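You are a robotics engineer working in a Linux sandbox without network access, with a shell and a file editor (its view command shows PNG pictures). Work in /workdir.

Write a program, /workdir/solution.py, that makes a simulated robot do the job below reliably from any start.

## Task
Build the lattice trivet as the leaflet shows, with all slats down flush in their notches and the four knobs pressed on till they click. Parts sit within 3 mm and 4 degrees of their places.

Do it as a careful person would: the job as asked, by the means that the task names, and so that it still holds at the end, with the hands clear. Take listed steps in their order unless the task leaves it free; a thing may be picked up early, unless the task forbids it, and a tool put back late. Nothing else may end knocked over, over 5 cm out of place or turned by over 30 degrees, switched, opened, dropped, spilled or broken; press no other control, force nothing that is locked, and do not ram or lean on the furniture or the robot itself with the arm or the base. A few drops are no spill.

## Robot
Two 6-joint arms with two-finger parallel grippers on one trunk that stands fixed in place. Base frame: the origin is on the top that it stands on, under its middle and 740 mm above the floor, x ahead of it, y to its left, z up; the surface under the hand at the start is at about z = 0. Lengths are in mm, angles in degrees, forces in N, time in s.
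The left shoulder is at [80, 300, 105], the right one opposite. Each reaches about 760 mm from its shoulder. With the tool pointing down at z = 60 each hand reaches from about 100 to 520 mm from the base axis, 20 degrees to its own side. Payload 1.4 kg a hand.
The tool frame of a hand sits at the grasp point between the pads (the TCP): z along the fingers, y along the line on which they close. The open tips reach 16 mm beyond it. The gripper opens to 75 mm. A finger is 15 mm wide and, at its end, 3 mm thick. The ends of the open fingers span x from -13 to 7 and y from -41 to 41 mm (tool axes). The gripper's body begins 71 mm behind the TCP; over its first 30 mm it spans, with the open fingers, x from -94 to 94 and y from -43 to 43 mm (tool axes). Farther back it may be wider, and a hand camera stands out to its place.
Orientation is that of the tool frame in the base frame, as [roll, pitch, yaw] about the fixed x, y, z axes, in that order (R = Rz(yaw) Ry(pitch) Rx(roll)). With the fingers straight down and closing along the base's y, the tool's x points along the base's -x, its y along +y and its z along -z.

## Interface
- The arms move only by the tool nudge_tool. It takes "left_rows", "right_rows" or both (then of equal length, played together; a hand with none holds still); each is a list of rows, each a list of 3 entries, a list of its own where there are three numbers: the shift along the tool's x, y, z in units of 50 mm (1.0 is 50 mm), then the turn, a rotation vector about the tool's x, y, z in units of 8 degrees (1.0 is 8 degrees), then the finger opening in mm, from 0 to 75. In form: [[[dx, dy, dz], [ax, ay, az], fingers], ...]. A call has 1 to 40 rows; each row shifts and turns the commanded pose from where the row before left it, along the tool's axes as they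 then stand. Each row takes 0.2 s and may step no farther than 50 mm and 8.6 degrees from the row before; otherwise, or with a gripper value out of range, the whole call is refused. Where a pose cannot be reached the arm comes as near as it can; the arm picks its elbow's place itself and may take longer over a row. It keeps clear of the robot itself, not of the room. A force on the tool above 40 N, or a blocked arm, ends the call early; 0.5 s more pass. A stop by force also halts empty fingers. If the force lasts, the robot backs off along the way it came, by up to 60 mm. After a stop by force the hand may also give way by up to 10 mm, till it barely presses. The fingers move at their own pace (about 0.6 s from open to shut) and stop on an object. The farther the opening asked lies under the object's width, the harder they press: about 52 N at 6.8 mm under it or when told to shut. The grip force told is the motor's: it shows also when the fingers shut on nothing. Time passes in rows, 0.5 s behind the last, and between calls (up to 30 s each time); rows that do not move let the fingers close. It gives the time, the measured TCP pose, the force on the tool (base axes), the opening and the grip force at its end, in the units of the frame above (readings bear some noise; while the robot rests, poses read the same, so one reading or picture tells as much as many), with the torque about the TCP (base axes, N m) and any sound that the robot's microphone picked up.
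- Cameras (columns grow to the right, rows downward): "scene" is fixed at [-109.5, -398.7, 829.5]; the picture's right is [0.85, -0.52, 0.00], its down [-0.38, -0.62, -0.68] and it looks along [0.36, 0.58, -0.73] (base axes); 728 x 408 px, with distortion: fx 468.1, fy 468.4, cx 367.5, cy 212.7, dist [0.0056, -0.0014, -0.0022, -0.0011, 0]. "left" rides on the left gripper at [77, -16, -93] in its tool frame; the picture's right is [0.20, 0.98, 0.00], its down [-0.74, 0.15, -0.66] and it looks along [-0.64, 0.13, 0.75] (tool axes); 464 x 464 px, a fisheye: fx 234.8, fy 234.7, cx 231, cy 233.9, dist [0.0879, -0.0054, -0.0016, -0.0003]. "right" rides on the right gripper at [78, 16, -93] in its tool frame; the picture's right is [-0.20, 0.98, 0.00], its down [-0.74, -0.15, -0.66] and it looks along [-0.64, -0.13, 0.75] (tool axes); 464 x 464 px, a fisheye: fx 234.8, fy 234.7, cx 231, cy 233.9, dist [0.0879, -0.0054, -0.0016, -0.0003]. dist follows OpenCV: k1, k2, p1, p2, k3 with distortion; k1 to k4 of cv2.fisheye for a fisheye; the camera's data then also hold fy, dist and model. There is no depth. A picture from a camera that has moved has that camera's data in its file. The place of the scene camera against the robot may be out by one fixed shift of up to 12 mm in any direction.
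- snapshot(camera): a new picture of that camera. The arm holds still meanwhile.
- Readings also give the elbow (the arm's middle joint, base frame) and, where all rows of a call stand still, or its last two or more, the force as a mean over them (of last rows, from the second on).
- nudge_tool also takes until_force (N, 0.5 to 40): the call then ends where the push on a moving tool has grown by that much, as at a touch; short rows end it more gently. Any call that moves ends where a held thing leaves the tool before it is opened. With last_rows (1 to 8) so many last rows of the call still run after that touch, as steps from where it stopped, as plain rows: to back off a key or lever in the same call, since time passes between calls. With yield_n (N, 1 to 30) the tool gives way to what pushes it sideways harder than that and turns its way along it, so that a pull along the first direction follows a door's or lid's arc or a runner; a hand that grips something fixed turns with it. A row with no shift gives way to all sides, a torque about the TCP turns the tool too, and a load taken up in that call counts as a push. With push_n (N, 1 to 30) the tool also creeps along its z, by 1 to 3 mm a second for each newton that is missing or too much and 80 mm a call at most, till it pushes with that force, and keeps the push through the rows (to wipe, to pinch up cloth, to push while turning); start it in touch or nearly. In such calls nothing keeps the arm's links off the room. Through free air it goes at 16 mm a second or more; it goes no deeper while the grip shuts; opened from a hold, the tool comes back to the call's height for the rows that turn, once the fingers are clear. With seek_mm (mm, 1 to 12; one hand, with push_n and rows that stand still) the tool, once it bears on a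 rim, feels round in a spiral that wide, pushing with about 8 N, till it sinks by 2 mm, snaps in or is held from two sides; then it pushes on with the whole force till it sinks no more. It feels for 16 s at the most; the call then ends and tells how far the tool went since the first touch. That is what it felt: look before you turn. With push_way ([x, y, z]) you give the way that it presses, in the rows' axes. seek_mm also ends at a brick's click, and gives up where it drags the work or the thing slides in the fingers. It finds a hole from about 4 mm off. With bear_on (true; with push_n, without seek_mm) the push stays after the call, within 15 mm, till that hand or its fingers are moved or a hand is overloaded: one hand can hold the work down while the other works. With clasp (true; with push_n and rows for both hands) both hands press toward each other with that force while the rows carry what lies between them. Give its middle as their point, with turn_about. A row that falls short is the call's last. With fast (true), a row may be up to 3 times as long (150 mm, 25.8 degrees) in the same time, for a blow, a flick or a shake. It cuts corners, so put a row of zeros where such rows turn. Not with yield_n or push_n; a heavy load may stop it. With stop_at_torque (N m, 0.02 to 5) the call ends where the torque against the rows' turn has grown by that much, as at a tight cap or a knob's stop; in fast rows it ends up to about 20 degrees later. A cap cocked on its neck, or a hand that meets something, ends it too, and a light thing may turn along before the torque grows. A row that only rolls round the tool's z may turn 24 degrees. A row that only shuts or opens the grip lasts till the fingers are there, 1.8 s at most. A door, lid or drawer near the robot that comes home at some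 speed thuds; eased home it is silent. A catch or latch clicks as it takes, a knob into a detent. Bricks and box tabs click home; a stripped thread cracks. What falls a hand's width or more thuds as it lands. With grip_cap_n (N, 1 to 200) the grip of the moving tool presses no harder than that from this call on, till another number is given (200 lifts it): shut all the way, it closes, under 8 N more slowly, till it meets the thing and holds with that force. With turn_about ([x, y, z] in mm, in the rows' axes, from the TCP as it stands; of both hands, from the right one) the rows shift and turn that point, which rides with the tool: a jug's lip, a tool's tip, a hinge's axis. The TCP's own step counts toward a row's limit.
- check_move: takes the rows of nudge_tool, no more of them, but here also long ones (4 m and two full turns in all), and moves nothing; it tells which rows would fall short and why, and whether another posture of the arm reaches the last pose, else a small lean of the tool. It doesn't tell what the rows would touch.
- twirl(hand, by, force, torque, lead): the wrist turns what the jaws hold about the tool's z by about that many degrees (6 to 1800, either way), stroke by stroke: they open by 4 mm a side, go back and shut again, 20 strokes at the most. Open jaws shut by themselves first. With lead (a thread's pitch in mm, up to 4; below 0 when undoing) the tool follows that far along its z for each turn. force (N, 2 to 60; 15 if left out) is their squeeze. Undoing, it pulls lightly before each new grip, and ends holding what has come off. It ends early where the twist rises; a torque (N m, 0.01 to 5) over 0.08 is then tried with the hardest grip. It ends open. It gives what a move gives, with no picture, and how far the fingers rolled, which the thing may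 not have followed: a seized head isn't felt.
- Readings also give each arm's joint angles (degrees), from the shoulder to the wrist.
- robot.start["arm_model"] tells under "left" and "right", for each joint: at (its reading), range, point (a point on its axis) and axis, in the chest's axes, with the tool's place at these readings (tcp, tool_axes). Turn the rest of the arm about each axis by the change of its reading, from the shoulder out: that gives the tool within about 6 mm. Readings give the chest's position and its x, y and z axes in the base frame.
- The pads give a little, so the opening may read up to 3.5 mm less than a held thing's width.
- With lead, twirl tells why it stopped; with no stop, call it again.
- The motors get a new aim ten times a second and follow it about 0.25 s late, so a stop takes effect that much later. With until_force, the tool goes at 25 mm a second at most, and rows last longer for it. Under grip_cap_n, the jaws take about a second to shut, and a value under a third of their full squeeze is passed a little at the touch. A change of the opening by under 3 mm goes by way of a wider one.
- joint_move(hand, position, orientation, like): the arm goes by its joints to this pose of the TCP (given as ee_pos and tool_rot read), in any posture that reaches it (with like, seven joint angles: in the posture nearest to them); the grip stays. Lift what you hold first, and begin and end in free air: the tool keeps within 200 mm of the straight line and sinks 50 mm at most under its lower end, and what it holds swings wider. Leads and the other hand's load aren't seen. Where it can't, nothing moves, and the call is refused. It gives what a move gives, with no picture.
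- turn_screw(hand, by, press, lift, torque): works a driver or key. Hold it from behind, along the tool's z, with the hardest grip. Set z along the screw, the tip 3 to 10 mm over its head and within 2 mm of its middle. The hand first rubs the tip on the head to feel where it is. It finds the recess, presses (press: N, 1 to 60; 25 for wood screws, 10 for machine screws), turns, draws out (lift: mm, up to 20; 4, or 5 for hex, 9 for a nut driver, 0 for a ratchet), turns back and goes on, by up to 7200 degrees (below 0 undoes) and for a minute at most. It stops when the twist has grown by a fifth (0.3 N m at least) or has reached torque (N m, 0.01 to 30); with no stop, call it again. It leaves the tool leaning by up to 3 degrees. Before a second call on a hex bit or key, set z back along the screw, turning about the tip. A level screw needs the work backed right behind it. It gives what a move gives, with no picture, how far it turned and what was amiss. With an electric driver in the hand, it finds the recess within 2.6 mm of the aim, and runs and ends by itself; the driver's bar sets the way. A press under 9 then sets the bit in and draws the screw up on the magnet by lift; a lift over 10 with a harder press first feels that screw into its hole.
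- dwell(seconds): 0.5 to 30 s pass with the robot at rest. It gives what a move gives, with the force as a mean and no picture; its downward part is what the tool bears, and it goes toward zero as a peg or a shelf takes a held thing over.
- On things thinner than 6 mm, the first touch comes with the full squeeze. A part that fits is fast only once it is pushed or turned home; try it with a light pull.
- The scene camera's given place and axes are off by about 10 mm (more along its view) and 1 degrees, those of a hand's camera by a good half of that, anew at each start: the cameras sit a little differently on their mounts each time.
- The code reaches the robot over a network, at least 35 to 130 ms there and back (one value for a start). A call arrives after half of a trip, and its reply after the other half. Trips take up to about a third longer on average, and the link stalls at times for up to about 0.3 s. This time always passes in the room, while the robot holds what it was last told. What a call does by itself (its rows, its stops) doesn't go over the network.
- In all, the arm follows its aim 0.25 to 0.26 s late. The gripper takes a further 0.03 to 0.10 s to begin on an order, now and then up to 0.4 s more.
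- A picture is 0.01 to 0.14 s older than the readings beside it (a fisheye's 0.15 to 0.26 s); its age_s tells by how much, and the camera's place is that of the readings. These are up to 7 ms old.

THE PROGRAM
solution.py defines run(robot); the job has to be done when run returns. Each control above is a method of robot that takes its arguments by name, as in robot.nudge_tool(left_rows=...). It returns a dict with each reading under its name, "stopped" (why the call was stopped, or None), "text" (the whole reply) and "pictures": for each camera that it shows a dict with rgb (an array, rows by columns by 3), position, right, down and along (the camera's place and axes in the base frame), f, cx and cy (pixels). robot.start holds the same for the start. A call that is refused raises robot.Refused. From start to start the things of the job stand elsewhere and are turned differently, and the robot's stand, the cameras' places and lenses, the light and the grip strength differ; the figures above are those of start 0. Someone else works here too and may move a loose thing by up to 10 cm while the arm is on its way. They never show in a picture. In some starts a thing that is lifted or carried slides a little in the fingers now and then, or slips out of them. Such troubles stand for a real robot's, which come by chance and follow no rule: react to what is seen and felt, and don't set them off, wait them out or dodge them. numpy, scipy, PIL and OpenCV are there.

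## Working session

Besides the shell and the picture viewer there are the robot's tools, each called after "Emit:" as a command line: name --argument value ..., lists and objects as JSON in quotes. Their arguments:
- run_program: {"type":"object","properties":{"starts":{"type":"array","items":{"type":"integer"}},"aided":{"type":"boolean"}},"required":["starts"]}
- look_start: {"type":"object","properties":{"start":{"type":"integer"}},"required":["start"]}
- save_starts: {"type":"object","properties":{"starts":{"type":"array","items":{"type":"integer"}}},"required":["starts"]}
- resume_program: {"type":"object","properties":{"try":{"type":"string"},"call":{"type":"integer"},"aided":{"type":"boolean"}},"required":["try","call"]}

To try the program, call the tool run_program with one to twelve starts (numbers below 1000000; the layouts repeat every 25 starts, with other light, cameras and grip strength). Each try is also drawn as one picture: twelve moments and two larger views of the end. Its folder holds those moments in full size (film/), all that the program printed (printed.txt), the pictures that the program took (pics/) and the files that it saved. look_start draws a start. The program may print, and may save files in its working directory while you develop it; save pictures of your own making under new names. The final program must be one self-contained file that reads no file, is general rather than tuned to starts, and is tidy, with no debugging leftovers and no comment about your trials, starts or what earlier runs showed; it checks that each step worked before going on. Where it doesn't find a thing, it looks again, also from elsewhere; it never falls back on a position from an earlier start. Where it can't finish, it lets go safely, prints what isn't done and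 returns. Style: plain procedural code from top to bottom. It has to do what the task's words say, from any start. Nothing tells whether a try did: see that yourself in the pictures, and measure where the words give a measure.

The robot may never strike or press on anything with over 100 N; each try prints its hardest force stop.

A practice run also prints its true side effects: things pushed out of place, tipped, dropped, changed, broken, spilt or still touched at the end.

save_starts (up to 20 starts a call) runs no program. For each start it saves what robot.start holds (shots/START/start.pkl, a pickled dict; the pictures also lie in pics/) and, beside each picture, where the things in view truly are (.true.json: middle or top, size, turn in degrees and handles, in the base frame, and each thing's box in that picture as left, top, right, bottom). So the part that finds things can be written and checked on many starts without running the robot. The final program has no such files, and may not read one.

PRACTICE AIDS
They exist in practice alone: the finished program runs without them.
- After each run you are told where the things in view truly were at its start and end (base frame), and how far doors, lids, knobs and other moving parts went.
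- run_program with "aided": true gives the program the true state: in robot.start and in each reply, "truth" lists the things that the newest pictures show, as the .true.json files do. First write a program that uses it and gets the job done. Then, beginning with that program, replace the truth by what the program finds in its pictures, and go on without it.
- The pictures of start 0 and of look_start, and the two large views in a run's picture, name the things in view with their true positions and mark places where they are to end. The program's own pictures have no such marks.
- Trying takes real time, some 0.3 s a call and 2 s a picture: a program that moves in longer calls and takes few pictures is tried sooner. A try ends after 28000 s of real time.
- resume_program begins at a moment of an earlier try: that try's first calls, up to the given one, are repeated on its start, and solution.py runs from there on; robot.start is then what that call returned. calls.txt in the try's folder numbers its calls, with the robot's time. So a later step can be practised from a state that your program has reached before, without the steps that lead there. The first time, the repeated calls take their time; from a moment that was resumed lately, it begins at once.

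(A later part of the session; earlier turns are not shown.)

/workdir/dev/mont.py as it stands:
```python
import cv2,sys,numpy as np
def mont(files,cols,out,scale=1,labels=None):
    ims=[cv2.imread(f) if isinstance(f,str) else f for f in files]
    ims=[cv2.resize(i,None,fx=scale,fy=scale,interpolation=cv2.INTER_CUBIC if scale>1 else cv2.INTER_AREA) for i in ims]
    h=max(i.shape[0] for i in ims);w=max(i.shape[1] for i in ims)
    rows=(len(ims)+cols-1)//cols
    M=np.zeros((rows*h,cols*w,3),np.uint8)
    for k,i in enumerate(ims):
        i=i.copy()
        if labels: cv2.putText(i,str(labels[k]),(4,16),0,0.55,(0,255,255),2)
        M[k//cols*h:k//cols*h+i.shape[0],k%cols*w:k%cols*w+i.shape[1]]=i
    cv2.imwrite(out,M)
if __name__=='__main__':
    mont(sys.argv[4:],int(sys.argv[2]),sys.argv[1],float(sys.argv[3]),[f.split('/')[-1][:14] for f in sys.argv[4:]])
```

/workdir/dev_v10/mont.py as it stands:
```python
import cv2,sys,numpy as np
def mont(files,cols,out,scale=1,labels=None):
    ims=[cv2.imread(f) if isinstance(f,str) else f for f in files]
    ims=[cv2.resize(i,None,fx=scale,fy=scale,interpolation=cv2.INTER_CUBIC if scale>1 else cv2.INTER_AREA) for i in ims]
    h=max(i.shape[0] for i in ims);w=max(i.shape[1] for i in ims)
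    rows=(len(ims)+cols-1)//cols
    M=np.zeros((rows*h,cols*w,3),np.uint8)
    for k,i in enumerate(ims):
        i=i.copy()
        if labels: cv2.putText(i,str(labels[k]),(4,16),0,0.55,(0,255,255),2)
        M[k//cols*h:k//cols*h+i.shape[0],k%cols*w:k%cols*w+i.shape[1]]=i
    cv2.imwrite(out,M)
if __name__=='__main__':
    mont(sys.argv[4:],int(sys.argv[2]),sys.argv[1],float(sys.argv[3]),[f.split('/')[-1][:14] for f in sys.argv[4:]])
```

Emit:
run_program --starts '[3000,3001,3002,3003,3004,3005,3006,3007,3008,3009,3010,3024]'

```text
start 3000: the program ran to its end; ended at 854 s after 476 calls; force stops 0; side effects: none; picture: runs/040_start3000/film.png
truly, at the start (base frame, mm): trivet frame middle [246.0, 233.0, 18.0], turned -95.0 degrees; long slat middle [111.0, 503.0, 10.0], turned -90.0 degrees; long slat middle [175.0, 542.0, 10.0], turned -104.0 degrees; long slat middle [259.0, 546.0, 10.0], turned -80.0 degrees; long slat middle [313.0, 512.0, 10.0], turned -90.0 degrees; short slat middle [238.0, -76.0, 10.0], turned -3.0 degrees; short slat middle [272.0, 66.0, 10.0], turned 6.0 degrees; short slat middle [272.0, 12.0, 10.0], turned -1.0 degrees; short slat middle [272.0, -138.0, 10.0], turned -4.0 degrees; short slat middle [258.0, -28.0, 10.0], turned -5.0 degrees; corner knob middle [435.0, 531.0, 11.0], turned 125.0 degrees; corner knob middle [434.0, 429.0, 11.0], turned 57.0 degrees; corner knob middle [359.0, 482.0, 11.0], turned 67.0 degrees; corner knob middle [349.0, 429.0, 11.0], turned 111.0 degrees; tall glass middle [618.0, -279.0, 75.0], turned -70.0 degrees; art brush middle [627.0, -261.0, 125.0], turned 25.0 degrees
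truly, at the end (base frame, mm): trivet frame middle [246.0, 232.0, 18.0], turned -95.0 degrees; long slat middle [264.0, 231.0, 18.0], turned 85.0 degrees; long slat middle [300.0, 228.0, 18.0], turned 85.0 degrees; long slat middle [192.0, 237.0, 18.0], turned -95.0 degrees; long slat middle [228.0, 234.0, 18.0], turned -95.0 degrees; short slat middle [253.0, 308.0, 18.0], turned -5.0 degrees; short slat middle [243.0, 194.0, 18.0], turned -5.0 degrees; short slat middle [239.0, 156.0, 18.0], turned -5.0 degrees; short slat middle [249.0, 270.0, 18.0], turned -5.0 degrees; short slat middle [246.0, 232.0, 18.0], turned -5.0 degrees; corner knob middle [145.0, 127.0, 39.0], turned 124.0 degrees; corner knob middle [327.0, 111.0, 39.0], turned 2.0 degrees; corner knob middle [347.0, 338.0, 39.0], turned 43.0 degrees; corner knob middle [166.0, 354.0, 39.0], turned 147.0 degrees; leaflet middle [548.0, 110.0, 133.0], turned -80.0 degrees
The trivet is built.

start 3001: the program ran to its end; ended at 830 s after 447 calls; force stops 0; side effects: none; picture: runs/040_start3001/film.png
truly, at the start (base frame, mm): trivet frame middle [322.0, 195.0, 18.0], turned -137.0 degrees; long slat middle [394.0, 498.0, 10.0], turned -157.0 degrees; long slat middle [508.0, 470.0, 10.0], turned -126.0 degrees; long slat middle [530.0, 378.0, 10.0], turned -132.0 degrees; long slat middle [600.0, 384.0, 10.0], turned -131.0 degrees; short slat middle [108.0, 6.0, 10.0], turned -43.0 degrees; short slat middle [219.0, 68.0, 10.0], turned -48.0 degrees; short slat middle [208.0, 34.0, 10.0], turned -45.0 degrees; short slat middle [170.0, -158.0, 10.0], turned -40.0 degrees; short slat middle [214.0, -39.0, 10.0], turned -52.0 degrees; corner knob middle [712.0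, 337.0, 11.0], turned 34.0 degrees; corner knob middle [613.0, 330.0, 11.0], turned 47.0 degrees; corner knob middle [583.0, 291.0, 11.0], turned 44.0 degrees; corner knob middle [548.0, 235.0, 11.0], turned 52.0 degrees; art brush middle [258.0, -416.0, 125.0], turned -20.0 degrees; art brush middle [261.0, -429.0, 126.0], turned -17.0 degrees
truly, at the end (base frame, mm): trivet frame middle [322.0, 195.0, 18.0], turned -137.0 degrees; long slat middle [358.0, 156.0, 18.0], turned -137.0 degrees; long slat middle [334.0, 182.0, 18.0], turned -137.0 degrees; long slat middle [309.0, 208.0, 18.0], turned -137.0 degrees; long slat middle [285.0, 235.0, 18.0], turned -137.0 degrees; short slat middle [377.0, 246.0, 18.0], turned -47.0 degrees; short slat middle [294.0, 169.0, 18.0], turned -47.0 degrees; short slat middle [322.0, 195.0, 18.0], turned -47.0 degrees; short slat middle [349.0, 221.0, 18.0], turned 133.0 degrees; short slat middle [266.0, 143.0, 18.0], turned -47.0 degrees; corner knob middle [176.0, 185.0, 39.0], turned 43.0 degrees; corner knob middle [300.0, 51.0, 39.0], turned -40.0 degrees; corner knob middle [467.0, 205.0, 39.0], turned 13.0 degrees; corner knob middle [344.0, 339.0, 39.0], turned 88.0 degrees; art brush middle [258.0, -416.0, 125.0], turned -20.0 degrees; art brush middle [261.0, -429.0, 126.0], turned -17.0 degrees
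The trivet is built.

start 3002: the program ran to its end; ended at 824 s after 467 calls; force stops 0; side effects: none; picture: runs/040_start3002/film.png
truly, at the start (base frame, mm): trivet frame middle [344.0, 180.0, 18.0], turned -132.0 degrees; long slat middle [398.0, 487.0, 10.0], turned -134.0 degrees; long slat middle [481.0, 457.0, 10.0], turned -121.0 degrees; long slat middle [521.0, 406.0, 10.0], turned -137.0 degrees; long slat middle [583.0, 384.0, 10.0], turned -137.0 degrees; short slat middle [140.0, -15.0, 10.0], turned -39.0 degrees; short slat middle [243.0, 56.0, 10.0], turned -43.0 degrees; short slat middle [212.0, 16.0, 10.0], turned -41.0 degrees; short slat middle [129.0, -105.0, 10.0], turned -60.0 degrees; short slat middle [177.0, 3.0, 10.0], turned -45.0 degrees; corner knob middle [683.0, 353.0, 11.0], turned 28.0 degrees; corner knob middle [672.0, 302.0, 11.0], turned 52.0 degrees; corner knob middle [612.0, 300.0, 11.0], turned 62.0 degrees; corner knob middle [528.0, 231.0, 11.0], turned 35.0 degrees; art brush middle [258.0, -416.0, 125.0], turned -20.0 degrees; art brush middle [261.0, -429.0, 126.0], turned -17.0 degrees
truly, at the end (base frame, mm): trivet frame middle [344.0, 179.0, 18.0], turned -133.0 degrees; long slat middle [384.0, 142.0, 18.0], turned -133.0 degrees; long slat middle [357.0, 167.0, 18.0], turned -133.0 degrees; long slat middle [331.0, 191.0, 18.0], turned -133.0 degrees; long slat middle [304.0, 216.0, 18.0], turned -133.0 degrees; short slat middle [395.0, 235.0, 18.0], turned -43.0 degrees; short slat middle [319.0, 151.0, 18.0], turned -43.0 degrees; short slat middle [293.0, 123.0, 18.0], turned -43.0 degrees; short slat middle [370.0, 207.0, 18.0], turned -43.0 degrees; short slat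 middle [344.0, 179.0, 18.0], turned -43.0 degrees; corner knob middle [334.0, 33.0, 39.0], turned -41.0 degrees; corner knob middle [200.0, 156.0, 39.0], turned 98.0 degrees; corner knob middle [488.0, 201.0, 39.0], turned 65.0 degrees; corner knob middle [355.0, 324.0, 39.0], turned 46.0 degrees; art brush middle [258.0, -416.0, 125.0], turned -20.0 degrees; art brush middle [261.0, -429.0, 126.0], turned -17.0 degrees
red part: the fingers closed to 0.1 mm
The trivet is built.

start 3003: the program ran to its end; ended at 740 s after 395 calls; force stops 0; side effects: none; picture: runs/040_start3003/film.png
truly, at the start (base frame, mm): trivet frame middle [235.0, 223.0, 18.0], turned -87.0 degrees; long slat middle [140.0, 540.0, 10.0], turned -66.0 degrees; long slat middle [230.0, 521.0, 10.0], turned -85.0 degrees; long slat middle [278.0, 521.0, 10.0], turned -87.0 degrees; long slat middle [407.0, 467.0, 10.0], turned -86.0 degrees; short slat middle [241.0, -68.0, 10.0], turned 8.0 degrees; short slat middle [266.0, 54.0, 10.0], turned 1.0 degrees; short slat middle [256.0, 10.0, 10.0], turned 0.0 degrees; short slat middle [153.0, -129.0, 10.0], turned -1.0 degrees; short slat middle [280.0, -23.0, 10.0], turned -1.0 degrees; corner knob middle [449.0, 514.0, 11.0], turned 80.0 degrees; corner knob middle [332.0, 520.0, 11.0], turned 90.0 degrees; corner knob middle [454.0, 460.0, 11.0], turned 120.0 degrees; corner knob middle [359.0, 454.0, 11.0], turned 107.0 degrees; tall glass middle [618.0, -279.0, 75.0], turned -70.0 degrees; art brush middle [627.0, -261.0, 125.0], turned 25.0 degrees
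truly, at the end (base frame, mm): trivet frame middle [236.0, 223.0, 18.0], turned -87.0 degrees; long slat middle [289.0, 226.0, 18.0], turned 93.0 degrees; long slat middle [181.0, 221.0, 18.0], turned 93.0 degrees; long slat middle [217.0, 222.0, 18.0], turned 93.0 degrees; long slat middle [253.0, 224.0, 18.0], turned 93.0 degrees; short slat middle [239.0, 147.0, 18.0], turned 3.0 degrees; short slat middle [234.0, 261.0, 18.0], turned 3.0 degrees; short slat middle [232.0, 299.0, 18.0], turned 3.0 degrees; short slat middle [237.0, 185.0, 18.0], turned -178.0 degrees; short slat middle [235.0, 223.0, 18.0], turned 3.0 degrees; corner knob middle [140.0, 333.0, 39.0], turned -154.0 degrees; corner knob middle [150.0, 105.0, 39.0], turned -17.0 degrees; corner knob middle [321.0, 341.0, 39.0], turned 26.0 degrees; corner knob middle [331.0, 113.0, 39.0], turned 42.0 degrees; leaflet middle [586.0, 123.0, 133.0], turned -89.0 degrees
The trivet is built.

start 3004: the program ran to its end; ended at 1017 s after 565 calls; force stops 0; side effects: none; picture: runs/040_start3004/film.png
truly, at the start (base frame, mm): trivet frame middle [375.0, 175.0, 18.0], turned -137.0 degrees; long slat middle [381.0, 410.0, 10.0], turned -149.0 degrees; long slat middle [517.0, 452.0, 10.0], turned -131.0 degrees; long slat middle [530.0, 410.0, 10.0], turned -134.0 degrees; long slat middle [601.0, 403.0, 10.0], turned -138.0 degrees; short slat middle [70.0, 54.0, 10.0], turned -51.0 degrees; short slat middle [262.0, 47.0, 10.0], turned -48.0 degrees; short slat middle [220.0, 17.0, 10.0], turned -39.0 degrees; short slat middle [209.0, -154.0, 10.0], turned -12.0 degrees; short slat middle [177.0, 3.0, 10.0], turned -45.0 degrees; corner knob middle [636.0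, 367.0, 11.0], turned 22.0 degrees; corner knob middle [685.0, 253.0, 11.0], turned 48.0 degrees; corner knob middle [578.0, 308.0, 11.0], turned 41.0 degrees; corner knob middle [485.0, 299.0, 11.0], turned 26.0 degrees; art brush middle [258.0, -416.0, 125.0], turned -20.0 degrees; art brush middle [261.0, -429.0, 126.0], turned -17.0 degrees
truly, at the end (base frame, mm): trivet frame middle [375.0, 176.0, 18.0], turned -137.0 degrees; long slat middle [411.0, 136.0, 18.0], turned -137.0 degrees; long slat middle [387.0, 163.0, 18.0], turned -137.0 degrees; long slat middle [362.0, 188.0, 18.0], turned -137.0 degrees; long slat middle [338.0, 216.0, 18.0], turned -137.0 degrees; short slat middle [431.0, 227.0, 18.0], turned -47.0 degrees; short slat middle [347.0, 150.0, 18.0], turned -47.0 degrees; short slat middle [375.0, 176.0, 18.0], turned -47.0 degrees; short slat middle [403.0, 201.0, 18.0], turned 133.0 degrees; short slat middle [319.0, 124.0, 18.0], turned -47.0 degrees; corner knob middle [353.0, 32.0, 39.0], turned -29.0 degrees; corner knob middle [229.0, 166.0, 39.0], turned 10.0 degrees; corner knob middle [520.0, 186.0, 39.0], turned 28.0 degrees; corner knob middle [397.0, 320.0, 39.0], turned 135.0 degrees; art brush middle [258.0, -416.0, 125.0], turned -20.0 degrees; art brush middle [261.0, -429.0, 126.0], turned -17.0 degrees
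long part: the move was cut short: stopped in row 11 (left hand): the held thing left the tool; the commanded pose is now the measured one
The trivet is built.

start 3005: the program ran to its end; ended at 840 s after 453 calls; force stops 0; side effects: none; picture: runs/040_start3005/film.png
truly, at the start (base frame, mm): trivet frame middle [283.0, 131.0, 18.0], turned -81.0 degrees; long slat middle [146.0, 410.0, 10.0], turned -96.0 degrees; long slat middle [196.0, 429.0, 10.0], turned -86.0 degrees; long slat middle [270.0, 439.0, 10.0], turned -96.0 degrees; long slat middle [328.0, 423.0, 10.0], turned -89.0 degrees; short slat middle [269.0, -165.0, 10.0], turned 0.0 degrees; short slat middle [252.0, -40.0, 10.0], turned -5.0 degrees; short slat middle [270.0, -86.0, 10.0], turned 2.0 degrees; short slat middle [350.0, -249.0, 10.0], turned 1.0 degrees; short slat middle [230.0, -127.0, 10.0], turned 1.0 degrees; corner knob middle [469.0, 444.0, 11.0], turned 99.0 degrees; corner knob middle [431.0, 409.0, 11.0], turned 92.0 degrees; corner knob middle [366.0, 367.0, 11.0], turned 76.0 degrees; corner knob middle [366.0, 304.0, 11.0], turned 98.0 degrees; tall glass middle [618.0, -379.0, 75.0], turned -70.0 degrees; art brush middle [631.0, -396.0, 126.0], turned -52.0 degrees
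truly, at the end (base frame, mm): trivet frame middle [283.0, 132.0, 18.0], turned -81.0 degrees; long slat middle [336.0, 139.0, 18.0], turned 99.0 degrees; long slat middle [301.0, 134.0, 18.0], turned 99.0 degrees; long slat middle [230.0, 124.0, 18.0], turned 99.0 degrees; long slat middle [265.0, 129.0, 18.0], turned 99.0 degrees; short slat middle [294.0, 56.0, 18.0], turned -171.0 degrees; short slat middle [277.0, 169.0, 18.0], turned 9.0 degrees; short slat middle [272.0, 207.0, 18.0], turned 9.0 degrees; short slat middle [289.0, 94.0, 18.0], turned -171.0 degrees; short slat middle [283.0, 131.0, 18.0], turned 9.0 degrees; corner knob middle [356.0, 258.0, 39.0], turned 12.0 degrees; corner knob middle [176.0, 231.0, 39.0], turned 70.0 degrees; corner knob middle [390.0, 32.0, 39.0], turned -27.0 degrees; corner knob middle [210.0, 5.0, 39.0], turned 43.0 degrees; leaflet middle [540.0, 119.0, 133.0], turned -92.0 degrees
The trivet is built.

start 3006: the program ran to its end; ended at 730 s after 386 calls; force stops 0; side effects: none; picture: runs/040_start3006/film.png
truly, at the start (base frame, mm): trivet frame middle [289.0, 221.0, 18.0], turned -84.0 degrees; long slat middle [107.0, 492.0, 10.0], turned -74.0 degrees; long slat middle [214.0, 512.0, 10.0], turned -85.0 degrees; long slat middle [271.0, 521.0, 10.0], turned -94.0 degrees; long slat middle [327.0, 529.0, 10.0], turned -88.0 degrees; short slat middle [239.0, -77.0, 10.0], turned -3.0 degrees; short slat middle [286.0, 52.0, 10.0], turned -1.0 degrees; short slat middle [283.0, 11.0, 10.0], turned 3.0 degrees; short slat middle [300.0, -160.0, 10.0], turned -16.0 degrees; short slat middle [260.0, -36.0, 10.0], turned 1.0 degrees; corner knob middle [442.0, 543.0, 11.0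], turned 76.0 degrees; corner knob middle [429.0, 387.0, 11.0], turned 56.0 degrees; corner knob middle [402.0, 466.0, 11.0], turned 59.0 degrees; corner knob middle [433.0, 298.0, 11.0], turned 120.0 degrees; tall glass middle [618.0, -279.0, 75.0], turned -70.0 degrees; art brush middle [627.0, -261.0, 125.0], turned 25.0 degrees
truly, at the end (base frame, mm): trivet frame middle [288.0, 221.0, 18.0], turned -84.0 degrees; long slat middle [341.0, 227.0, 18.0], turned 96.0 degrees; long slat middle [234.0, 216.0, 18.0], turned 96.0 degrees; long slat middle [270.0, 219.0, 18.0], turned 96.0 degrees; long slat middle [305.0, 223.0, 18.0], turned 96.0 degrees; short slat middle [296.0, 146.0, 18.0], turned 6.0 degrees; short slat middle [283.0, 259.0, 18.0], turned 6.0 degrees; short slat middle [280.0, 297.0, 18.0], turned 6.0 degrees; short slat middle [291.0, 183.0, 18.0], turned 6.0 degrees; short slat middle [288.0, 221.0, 18.0], turned 6.0 degrees; corner knob middle [209.0, 98.0, 39.0], turned -9.0 degrees; corner knob middle [186.0, 325.0, 39.0], turned 7.0 degrees; corner knob middle [390.0, 117.0, 39.0], turned 5.0 degrees; corner knob middle [367.0, 344.0, 39.0], turned 43.0 degrees; leaflet middle [568.0, 250.0, 133.0], turned -90.0 degrees
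The trivet is built.

start 3007: the program ran to its end; ended at 773 s after 397 calls; force stops 0; side effects: none; picture: runs/040_start3007/film.png
truly, at the start (base frame, mm): trivet frame middle [242.0, 227.0, 18.0], turned -80.0 degrees; long slat middle [72.0, 507.0, 10.0], turned -84.0 degrees; long slat middle [196.0, 507.0, 10.0], turned -108.0 degrees; long slat middle [278.0, 522.0, 10.0], turned -90.0 degrees; long slat middle [324.0, 517.0, 10.0], turned -88.0 degrees; short slat middle [281.0, -63.0, 10.0], turned -3.0 degrees; short slat middle [286.0, 60.0, 10.0], turned 2.0 degrees; short slat middle [286.0, 7.0, 10.0], turned 1.0 degrees; short slat middle [243.0, -157.0, 10.0], turned 35.0 degrees; short slat middle [273.0, -23.0, 10.0], turned 0.0 degrees; corner knob middle [373.0, 580.0, 11.0], turned 88.0 degrees; corner knob middle [366.0, 537.0, 11.0], turned 95.0 degrees; corner knob middle [368.0, 451.0, 11.0], turned 85.0 degrees; corner knob middle [367.0, 395.0, 11.0], turned 90.0 degrees; tall glass middle [618.0, -279.0, 75.0], turned -70.0 degrees; art brush middle [627.0, -261.0, 125.0], turned 25.0 degrees
truly, at the end (base frame, mm): trivet frame middle [242.0, 241.0, 18.0], turned -77.0 degrees; long slat middle [294.0, 253.0, 18.0], turned 103.0 degrees; long slat middle [189.0, 229.0, 18.0], turned 103.0 degrees; long slat middle [224.0, 237.0, 18.0], turned 103.0 degrees; long slat middle [259.0, 245.0, 18.0], turned 103.0 degrees; short slat middle [258.0, 167.0, 18.0], turned 13.0 degrees; short slat middle [233.0, 278.0, 18.0], turned 13.0 degrees; short slat middle [225.0, 315.0, 18.0], turned 13.0 degrees; short slat middle [250.0, 204.0, 18.0], turned 12.0 degrees; short slat middle [242.0, 241.0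, 18.0], turned 13.0 degrees; corner knob middle [355.0, 150.0, 39.0], turned -62.0 degrees; corner knob middle [128.0, 333.0, 39.0], turned -12.0 degrees; corner knob middle [306.0, 372.0, 39.0], turned 18.0 degrees; corner knob middle [178.0, 110.0, 39.0], turned -48.0 degrees; leaflet middle [505.0, 344.0, 133.0], turned -88.0 degrees
The trivet is built.

start 3008: the program ran to its end; ended at 881 s after 479 calls; force stops 0; side effects: none; picture: runs/040_start3008/film.png
truly, at the start (base frame, mm): trivet frame middle [254.0, 177.0, 18.0], turned -96.0 degrees; long slat middle [177.0, 462.0, 10.0], turned -99.0 degrees; long slat middle [237.0, 465.0, 10.0], turned -89.0 degrees; long slat middle [280.0, 475.0, 10.0], turned -87.0 degrees; long slat middle [326.0, 471.0, 10.0], turned -88.0 degrees; short slat middle [276.0, -112.0, 10.0], turned -6.0 degrees; short slat middle [208.0, 12.0, 10.0], turned -4.0 degrees; short slat middle [264.0, -30.0, 10.0], turned -3.0 degrees; short slat middle [265.0, -194.0, 10.0], turned -4.0 degrees; short slat middle [273.0, -73.0, 10.0], turned 0.0 degrees; corner knob middle [380.0, 504.0, 11.0], turned 86.0 degrees; corner knob middle [415.0, 380.0, 11.0], turned 114.0 degrees; corner knob middle [390.0, 424.0, 11.0], turned 90.0 degrees; corner knob middle [409.0, 311.0, 11.0], turned 125.0 degrees; art brush middle [627.0, -311.0, 125.0], turned 25.0 degrees; tall glass middle [618.0, -329.0, 75.0], turned -70.0 degrees
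truly, at the end (base frame, mm): trivet frame middle [254.0, 177.0, 18.0], turned -96.0 degrees; long slat middle [200.0, 183.0, 18.0], turned 84.0 degrees; long slat middle [307.0, 171.0, 18.0], turned 84.0 degrees; long slat middle [272.0, 175.0, 18.0], turned 84.0 degrees; long slat middle [236.0, 179.0, 18.0], turned 84.0 degrees; short slat middle [262.0, 253.0, 18.0], turned -6.0 degrees; short slat middle [250.0, 140.0, 18.0], turned -6.0 degrees; short slat middle [254.0, 177.0, 18.0], turned -6.0 degrees; short slat middle [258.0, 215.0, 18.0], turned 174.0 degrees; short slat middle [245.0, 102.0, 18.0], turned -6.0 degrees; corner knob middle [332.0, 54.0, 39.0], turned 14.0 degrees; corner knob middle [151.0, 74.0, 39.0], turned -37.0 degrees; corner knob middle [176.0, 301.0, 39.0], turned 60.0 degrees; corner knob middle [357.0, 281.0, 39.0], turned 39.0 degrees; leaflet middle [557.0, 255.0, 133.0], turned -88.0 degrees
long part: the move was cut short: stopped in row 9 (left hand): the held thing left the tool; the commanded pose is now the measured one
pale part: the move was cut short: stopped in row 12 (left hand): the held thing left the tool; the commanded pose is now the measured one
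pale part: the move was cut short: out of reach
The trivet is built.

start 3009: the program ran to its end; ended at 860 s after 457 calls; force stops 0; side effects: none; picture: runs/040_start3009/film.png
truly, at the start (base frame, mm): trivet frame middle [249.0, 136.0, 18.0], turned -85.0 degrees; long slat middle [171.0, 410.0, 10.0], turned -83.0 degrees; long slat middle [234.0, 461.0, 10.0], turned -88.0 degrees; long slat middle [277.0, 428.0, 10.0], turned -92.0 degrees; long slat middle [313.0, 412.0, 10.0], turned -90.0 degrees; short slat middle [292.0, -159.0, 10.0], turned -1.0 degrees; short slat middle [265.0, -35.0, 10.0], turned 9.0 degrees; short slat middle [259.0, -87.0, 10.0], turned 2.0 degrees; short slat middle [217.0, -231.0, 10.0], turned -22.0 degrees; short slat middle [273.0, -123.0, 10.0], turned 0.0 degrees; corner knob middle [378.0, 491.0, 11.0], turned 86.0 degrees; corner knob middle [477.0, 309.0, 11.0], turned 127.0 degrees; corner knob middle [376.0, 386.0, 11.0], turned 69.0 degrees; corner knob middle [354.0, 322.0, 11.0], turned 105.0 degrees; tall glass middle [618.0, -379.0, 75.0], turned -70.0 degrees; art brush middle [631.0, -396.0, 126.0], turned -52.0 degrees
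truly, at the end (base frame, mm): trivet frame middle [250.0, 135.0, 18.0], turned -85.0 degrees; long slat middle [303.0, 140.0, 18.0], turned 95.0 degrees; long slat middle [196.0, 130.0, 18.0], turned 95.0 degrees; long slat middle [231.0, 133.0, 18.0], turned 95.0 degrees; long slat middle [267.0, 137.0, 18.0], turned 95.0 degrees; short slat middle [257.0, 59.0, 18.0], turned -175.0 degrees; short slat middle [246.0, 173.0, 18.0], turned 6.0 degrees; short slat middle [242.0, 211.0, 18.0], turned 5.0 degrees; short slat middle [253.0, 97.0, 18.0], turned -174.0 degrees; short slat middle [250.0, 135.0, 18.0], turned 5.0 degrees; corner knob middle [148.0, 240.0, 39.0], turned 121.0 degrees; corner knob middle [329.0, 257.0, 39.0], turned 42.0 degrees; corner knob middle [170.0, 13.0, 39.0], turned -15.0 degrees; corner knob middle [351.0, 30.0, 39.0], turned -9.0 degrees; leaflet middle [544.0, 45.0, 133.0], turned -99.0 degrees
The trivet is built.

start 3010: the program ran to its end; ended at 982 s after 550 calls; force stops 0; side effects: none; picture: runs/040_start3010/film.png
truly, at the start (base frame, mm): trivet frame middle [235.0, 132.0, 18.0], turned -80.0 degrees; long slat middle [151.0, 432.0, 10.0], turned -91.0 degrees; long slat middle [217.0, 448.0, 10.0], turned -84.0 degrees; long slat middle [264.0, 429.0, 10.0], turned -87.0 degrees; long slat middle [307.0, 441.0, 10.0], turned -93.0 degrees; short slat middle [385.0, -178.0, 10.0], turned -3.0 degrees; short slat middle [225.0, -37.0, 10.0], turned -3.0 degrees; short slat middle [265.0, -79.0, 10.0], turned 3.0 degrees; short slat middle [300.0, -224.0, 10.0], turned 0.0 degrees; short slat middle [309.0, -125.0, 10.0], turned -2.0 degrees; corner knob middle [352.0, 495.0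, 11.0], turned 119.0 degrees; corner knob middle [355.0, 410.0, 11.0], turned 106.0 degrees; corner knob middle [363.0, 355.0, 11.0], turned 90.0 degrees; corner knob middle [351.0, 313.0, 11.0], turned 87.0 degrees; art brush middle [627.0, -361.0, 125.0], turned 25.0 degrees; tall glass middle [618.0, -379.0, 75.0], turned -70.0 degrees
truly, at the end (base frame, mm): trivet frame middle [234.0, 131.0, 18.0], turned -81.0 degrees; long slat middle [288.0, 140.0, 18.0], turned 99.0 degrees; long slat middle [181.0, 123.0, 18.0], turned 99.0 degrees; long slat middle [217.0, 128.0, 18.0], turned 99.0 degrees; long slat middle [252.0, 134.0, 18.0], turned 99.0 degrees; short slat middle [247.0, 56.0, 18.0], turned -171.0 degrees; short slat middle [228.0, 169.0, 18.0], turned 9.0 degrees; short slat middle [222.0, 206.0, 18.0], turned 10.0 degrees; short slat middle [241.0, 94.0, 18.0], turned 10.0 degrees; short slat middle [234.0, 131.0, 18.0], turned 9.0 degrees; corner knob middle [342.0, 34.0, 39.0], turned 0.0 degrees; corner knob middle [163.0, 4.0, 39.0], turned -18.0 degrees; corner knob middle [305.0, 259.0, 39.0], turned -20.0 degrees; corner knob middle [126.0, 229.0, 39.0], turned 131.0 degrees
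long part: the long part has gone
long part: no long part is in sight and within reach
long part: there is no free way
The trivet is built.

start 3024: the program ran to its end; ended at 861 s after 472 calls; force stops 0; side effects: none; picture: runs/040_start3024/film.png
truly, at the start (base frame, mm): trivet frame middle [372.0, 172.0, 18.0], turned -136.0 degrees; long slat middle [347.0, 410.0, 10.0], turned -121.0 degrees; long slat middle [525.0, 469.0, 10.0], turned -126.0 degrees; long slat middle [552.0, 400.0, 10.0], turned -129.0 degrees; long slat middle [609.0, 373.0, 10.0], turned -137.0 degrees; short slat middle [144.0, -40.0, 10.0], turned -45.0 degrees; short slat middle [262.0, 55.0, 10.0], turned -40.0 degrees; short slat middle [184.0, 62.0, 10.0], turned -48.0 degrees; short slat middle [117.0, -126.0, 10.0], turned -14.0 degrees; short slat middle [191.0, -36.0, 10.0], turned -47.0 degrees; corner knob middle [729.0, 310.0, 11.0], turned 6.0 degrees; corner knob middle [660.0, 270.0, 11.0], turned 28.0 degrees; corner knob middle [608.0, 316.0, 11.0], turned 39.0 degrees; corner knob middle [549.0, 254.0, 11.0], turned 29.0 degrees; art brush middle [258.0, -416.0, 125.0], turned -20.0 degrees; art brush middle [261.0, -429.0, 126.0], turned -17.0 degrees
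truly, at the end (base frame, mm): trivet frame middle [373.0, 171.0, 18.0], turned -136.0 degrees; long slat middle [410.0, 132.0, 18.0], turned -136.0 degrees; long slat middle [385.0, 158.0, 18.0], turned -136.0 degrees; long slat middle [360.0, 184.0, 18.0], turned -136.0 degrees; long slat middle [335.0, 210.0, 18.0], turned -136.0 degrees; short slat middle [428.0, 224.0, 18.0], turned -46.0 degrees; short slat middle [345.0, 145.0, 18.0], turned -46.0 degrees; short slat middle [318.0, 118.0, 18.0], turned -46.0 degrees; short slat middle [400.0, 198.0, 18.0], turned -46.0 degrees; short slat middle [373.0, 171.0, 18.0], turned -46.0 degrees; corner knob middle [228.0, 157.0, 39.0], turned 27.0 degrees; corner knob middle [354.0, 26.0, 39.0], turned -68.0 degrees; corner knob middle [518.0, 184.0, 39.0], turned 41.0 degrees; corner knob middle [392.0, 315.0, 39.0], turned 134.0 degrees; art brush middle [258.0, -416.0, 125.0], turned -20.0 degrees; art brush middle [261.0, -429.0, 126.0], turned -17.0 degrees
The trivet is built.
```

```bash
cd /workdir && cmp solution.py sol_clean_v12.py && echo same && wc solution.py && cat dev/ends.py && python3 dev/ends.py 040 && ls
```

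```text
same
 1902 12012 90792 solution.py
import sys,glob; sys.path.insert(0,'dev')
from mont import mont
ds=sorted(glob.glob('runs/%s_start*'%sys.argv[1]))
fs=[sorted(glob.glob(d+'/pics/*_left.png'),key=lambda f:int(f.split('/')[-1].split('_')[0]))[-1] for d in ds]
mont(fs,4,'dev/a.png',float(sys.argv[2]) if len(sys.argv)>2 else .9,[d.split('start')[1] for d in ds])
dev
dev_v1
dev_v10
dev_v11
dev_v12
dev_v2
dev_v3
dev_v4
dev_v5
dev_v6
dev_v7
dev_v8
dev_v9
pics
runs
shots
sol_clean_026.py
sol_clean_035.py
sol_clean_v11.py
sol_clean_v12.py
solution.py
start0
```

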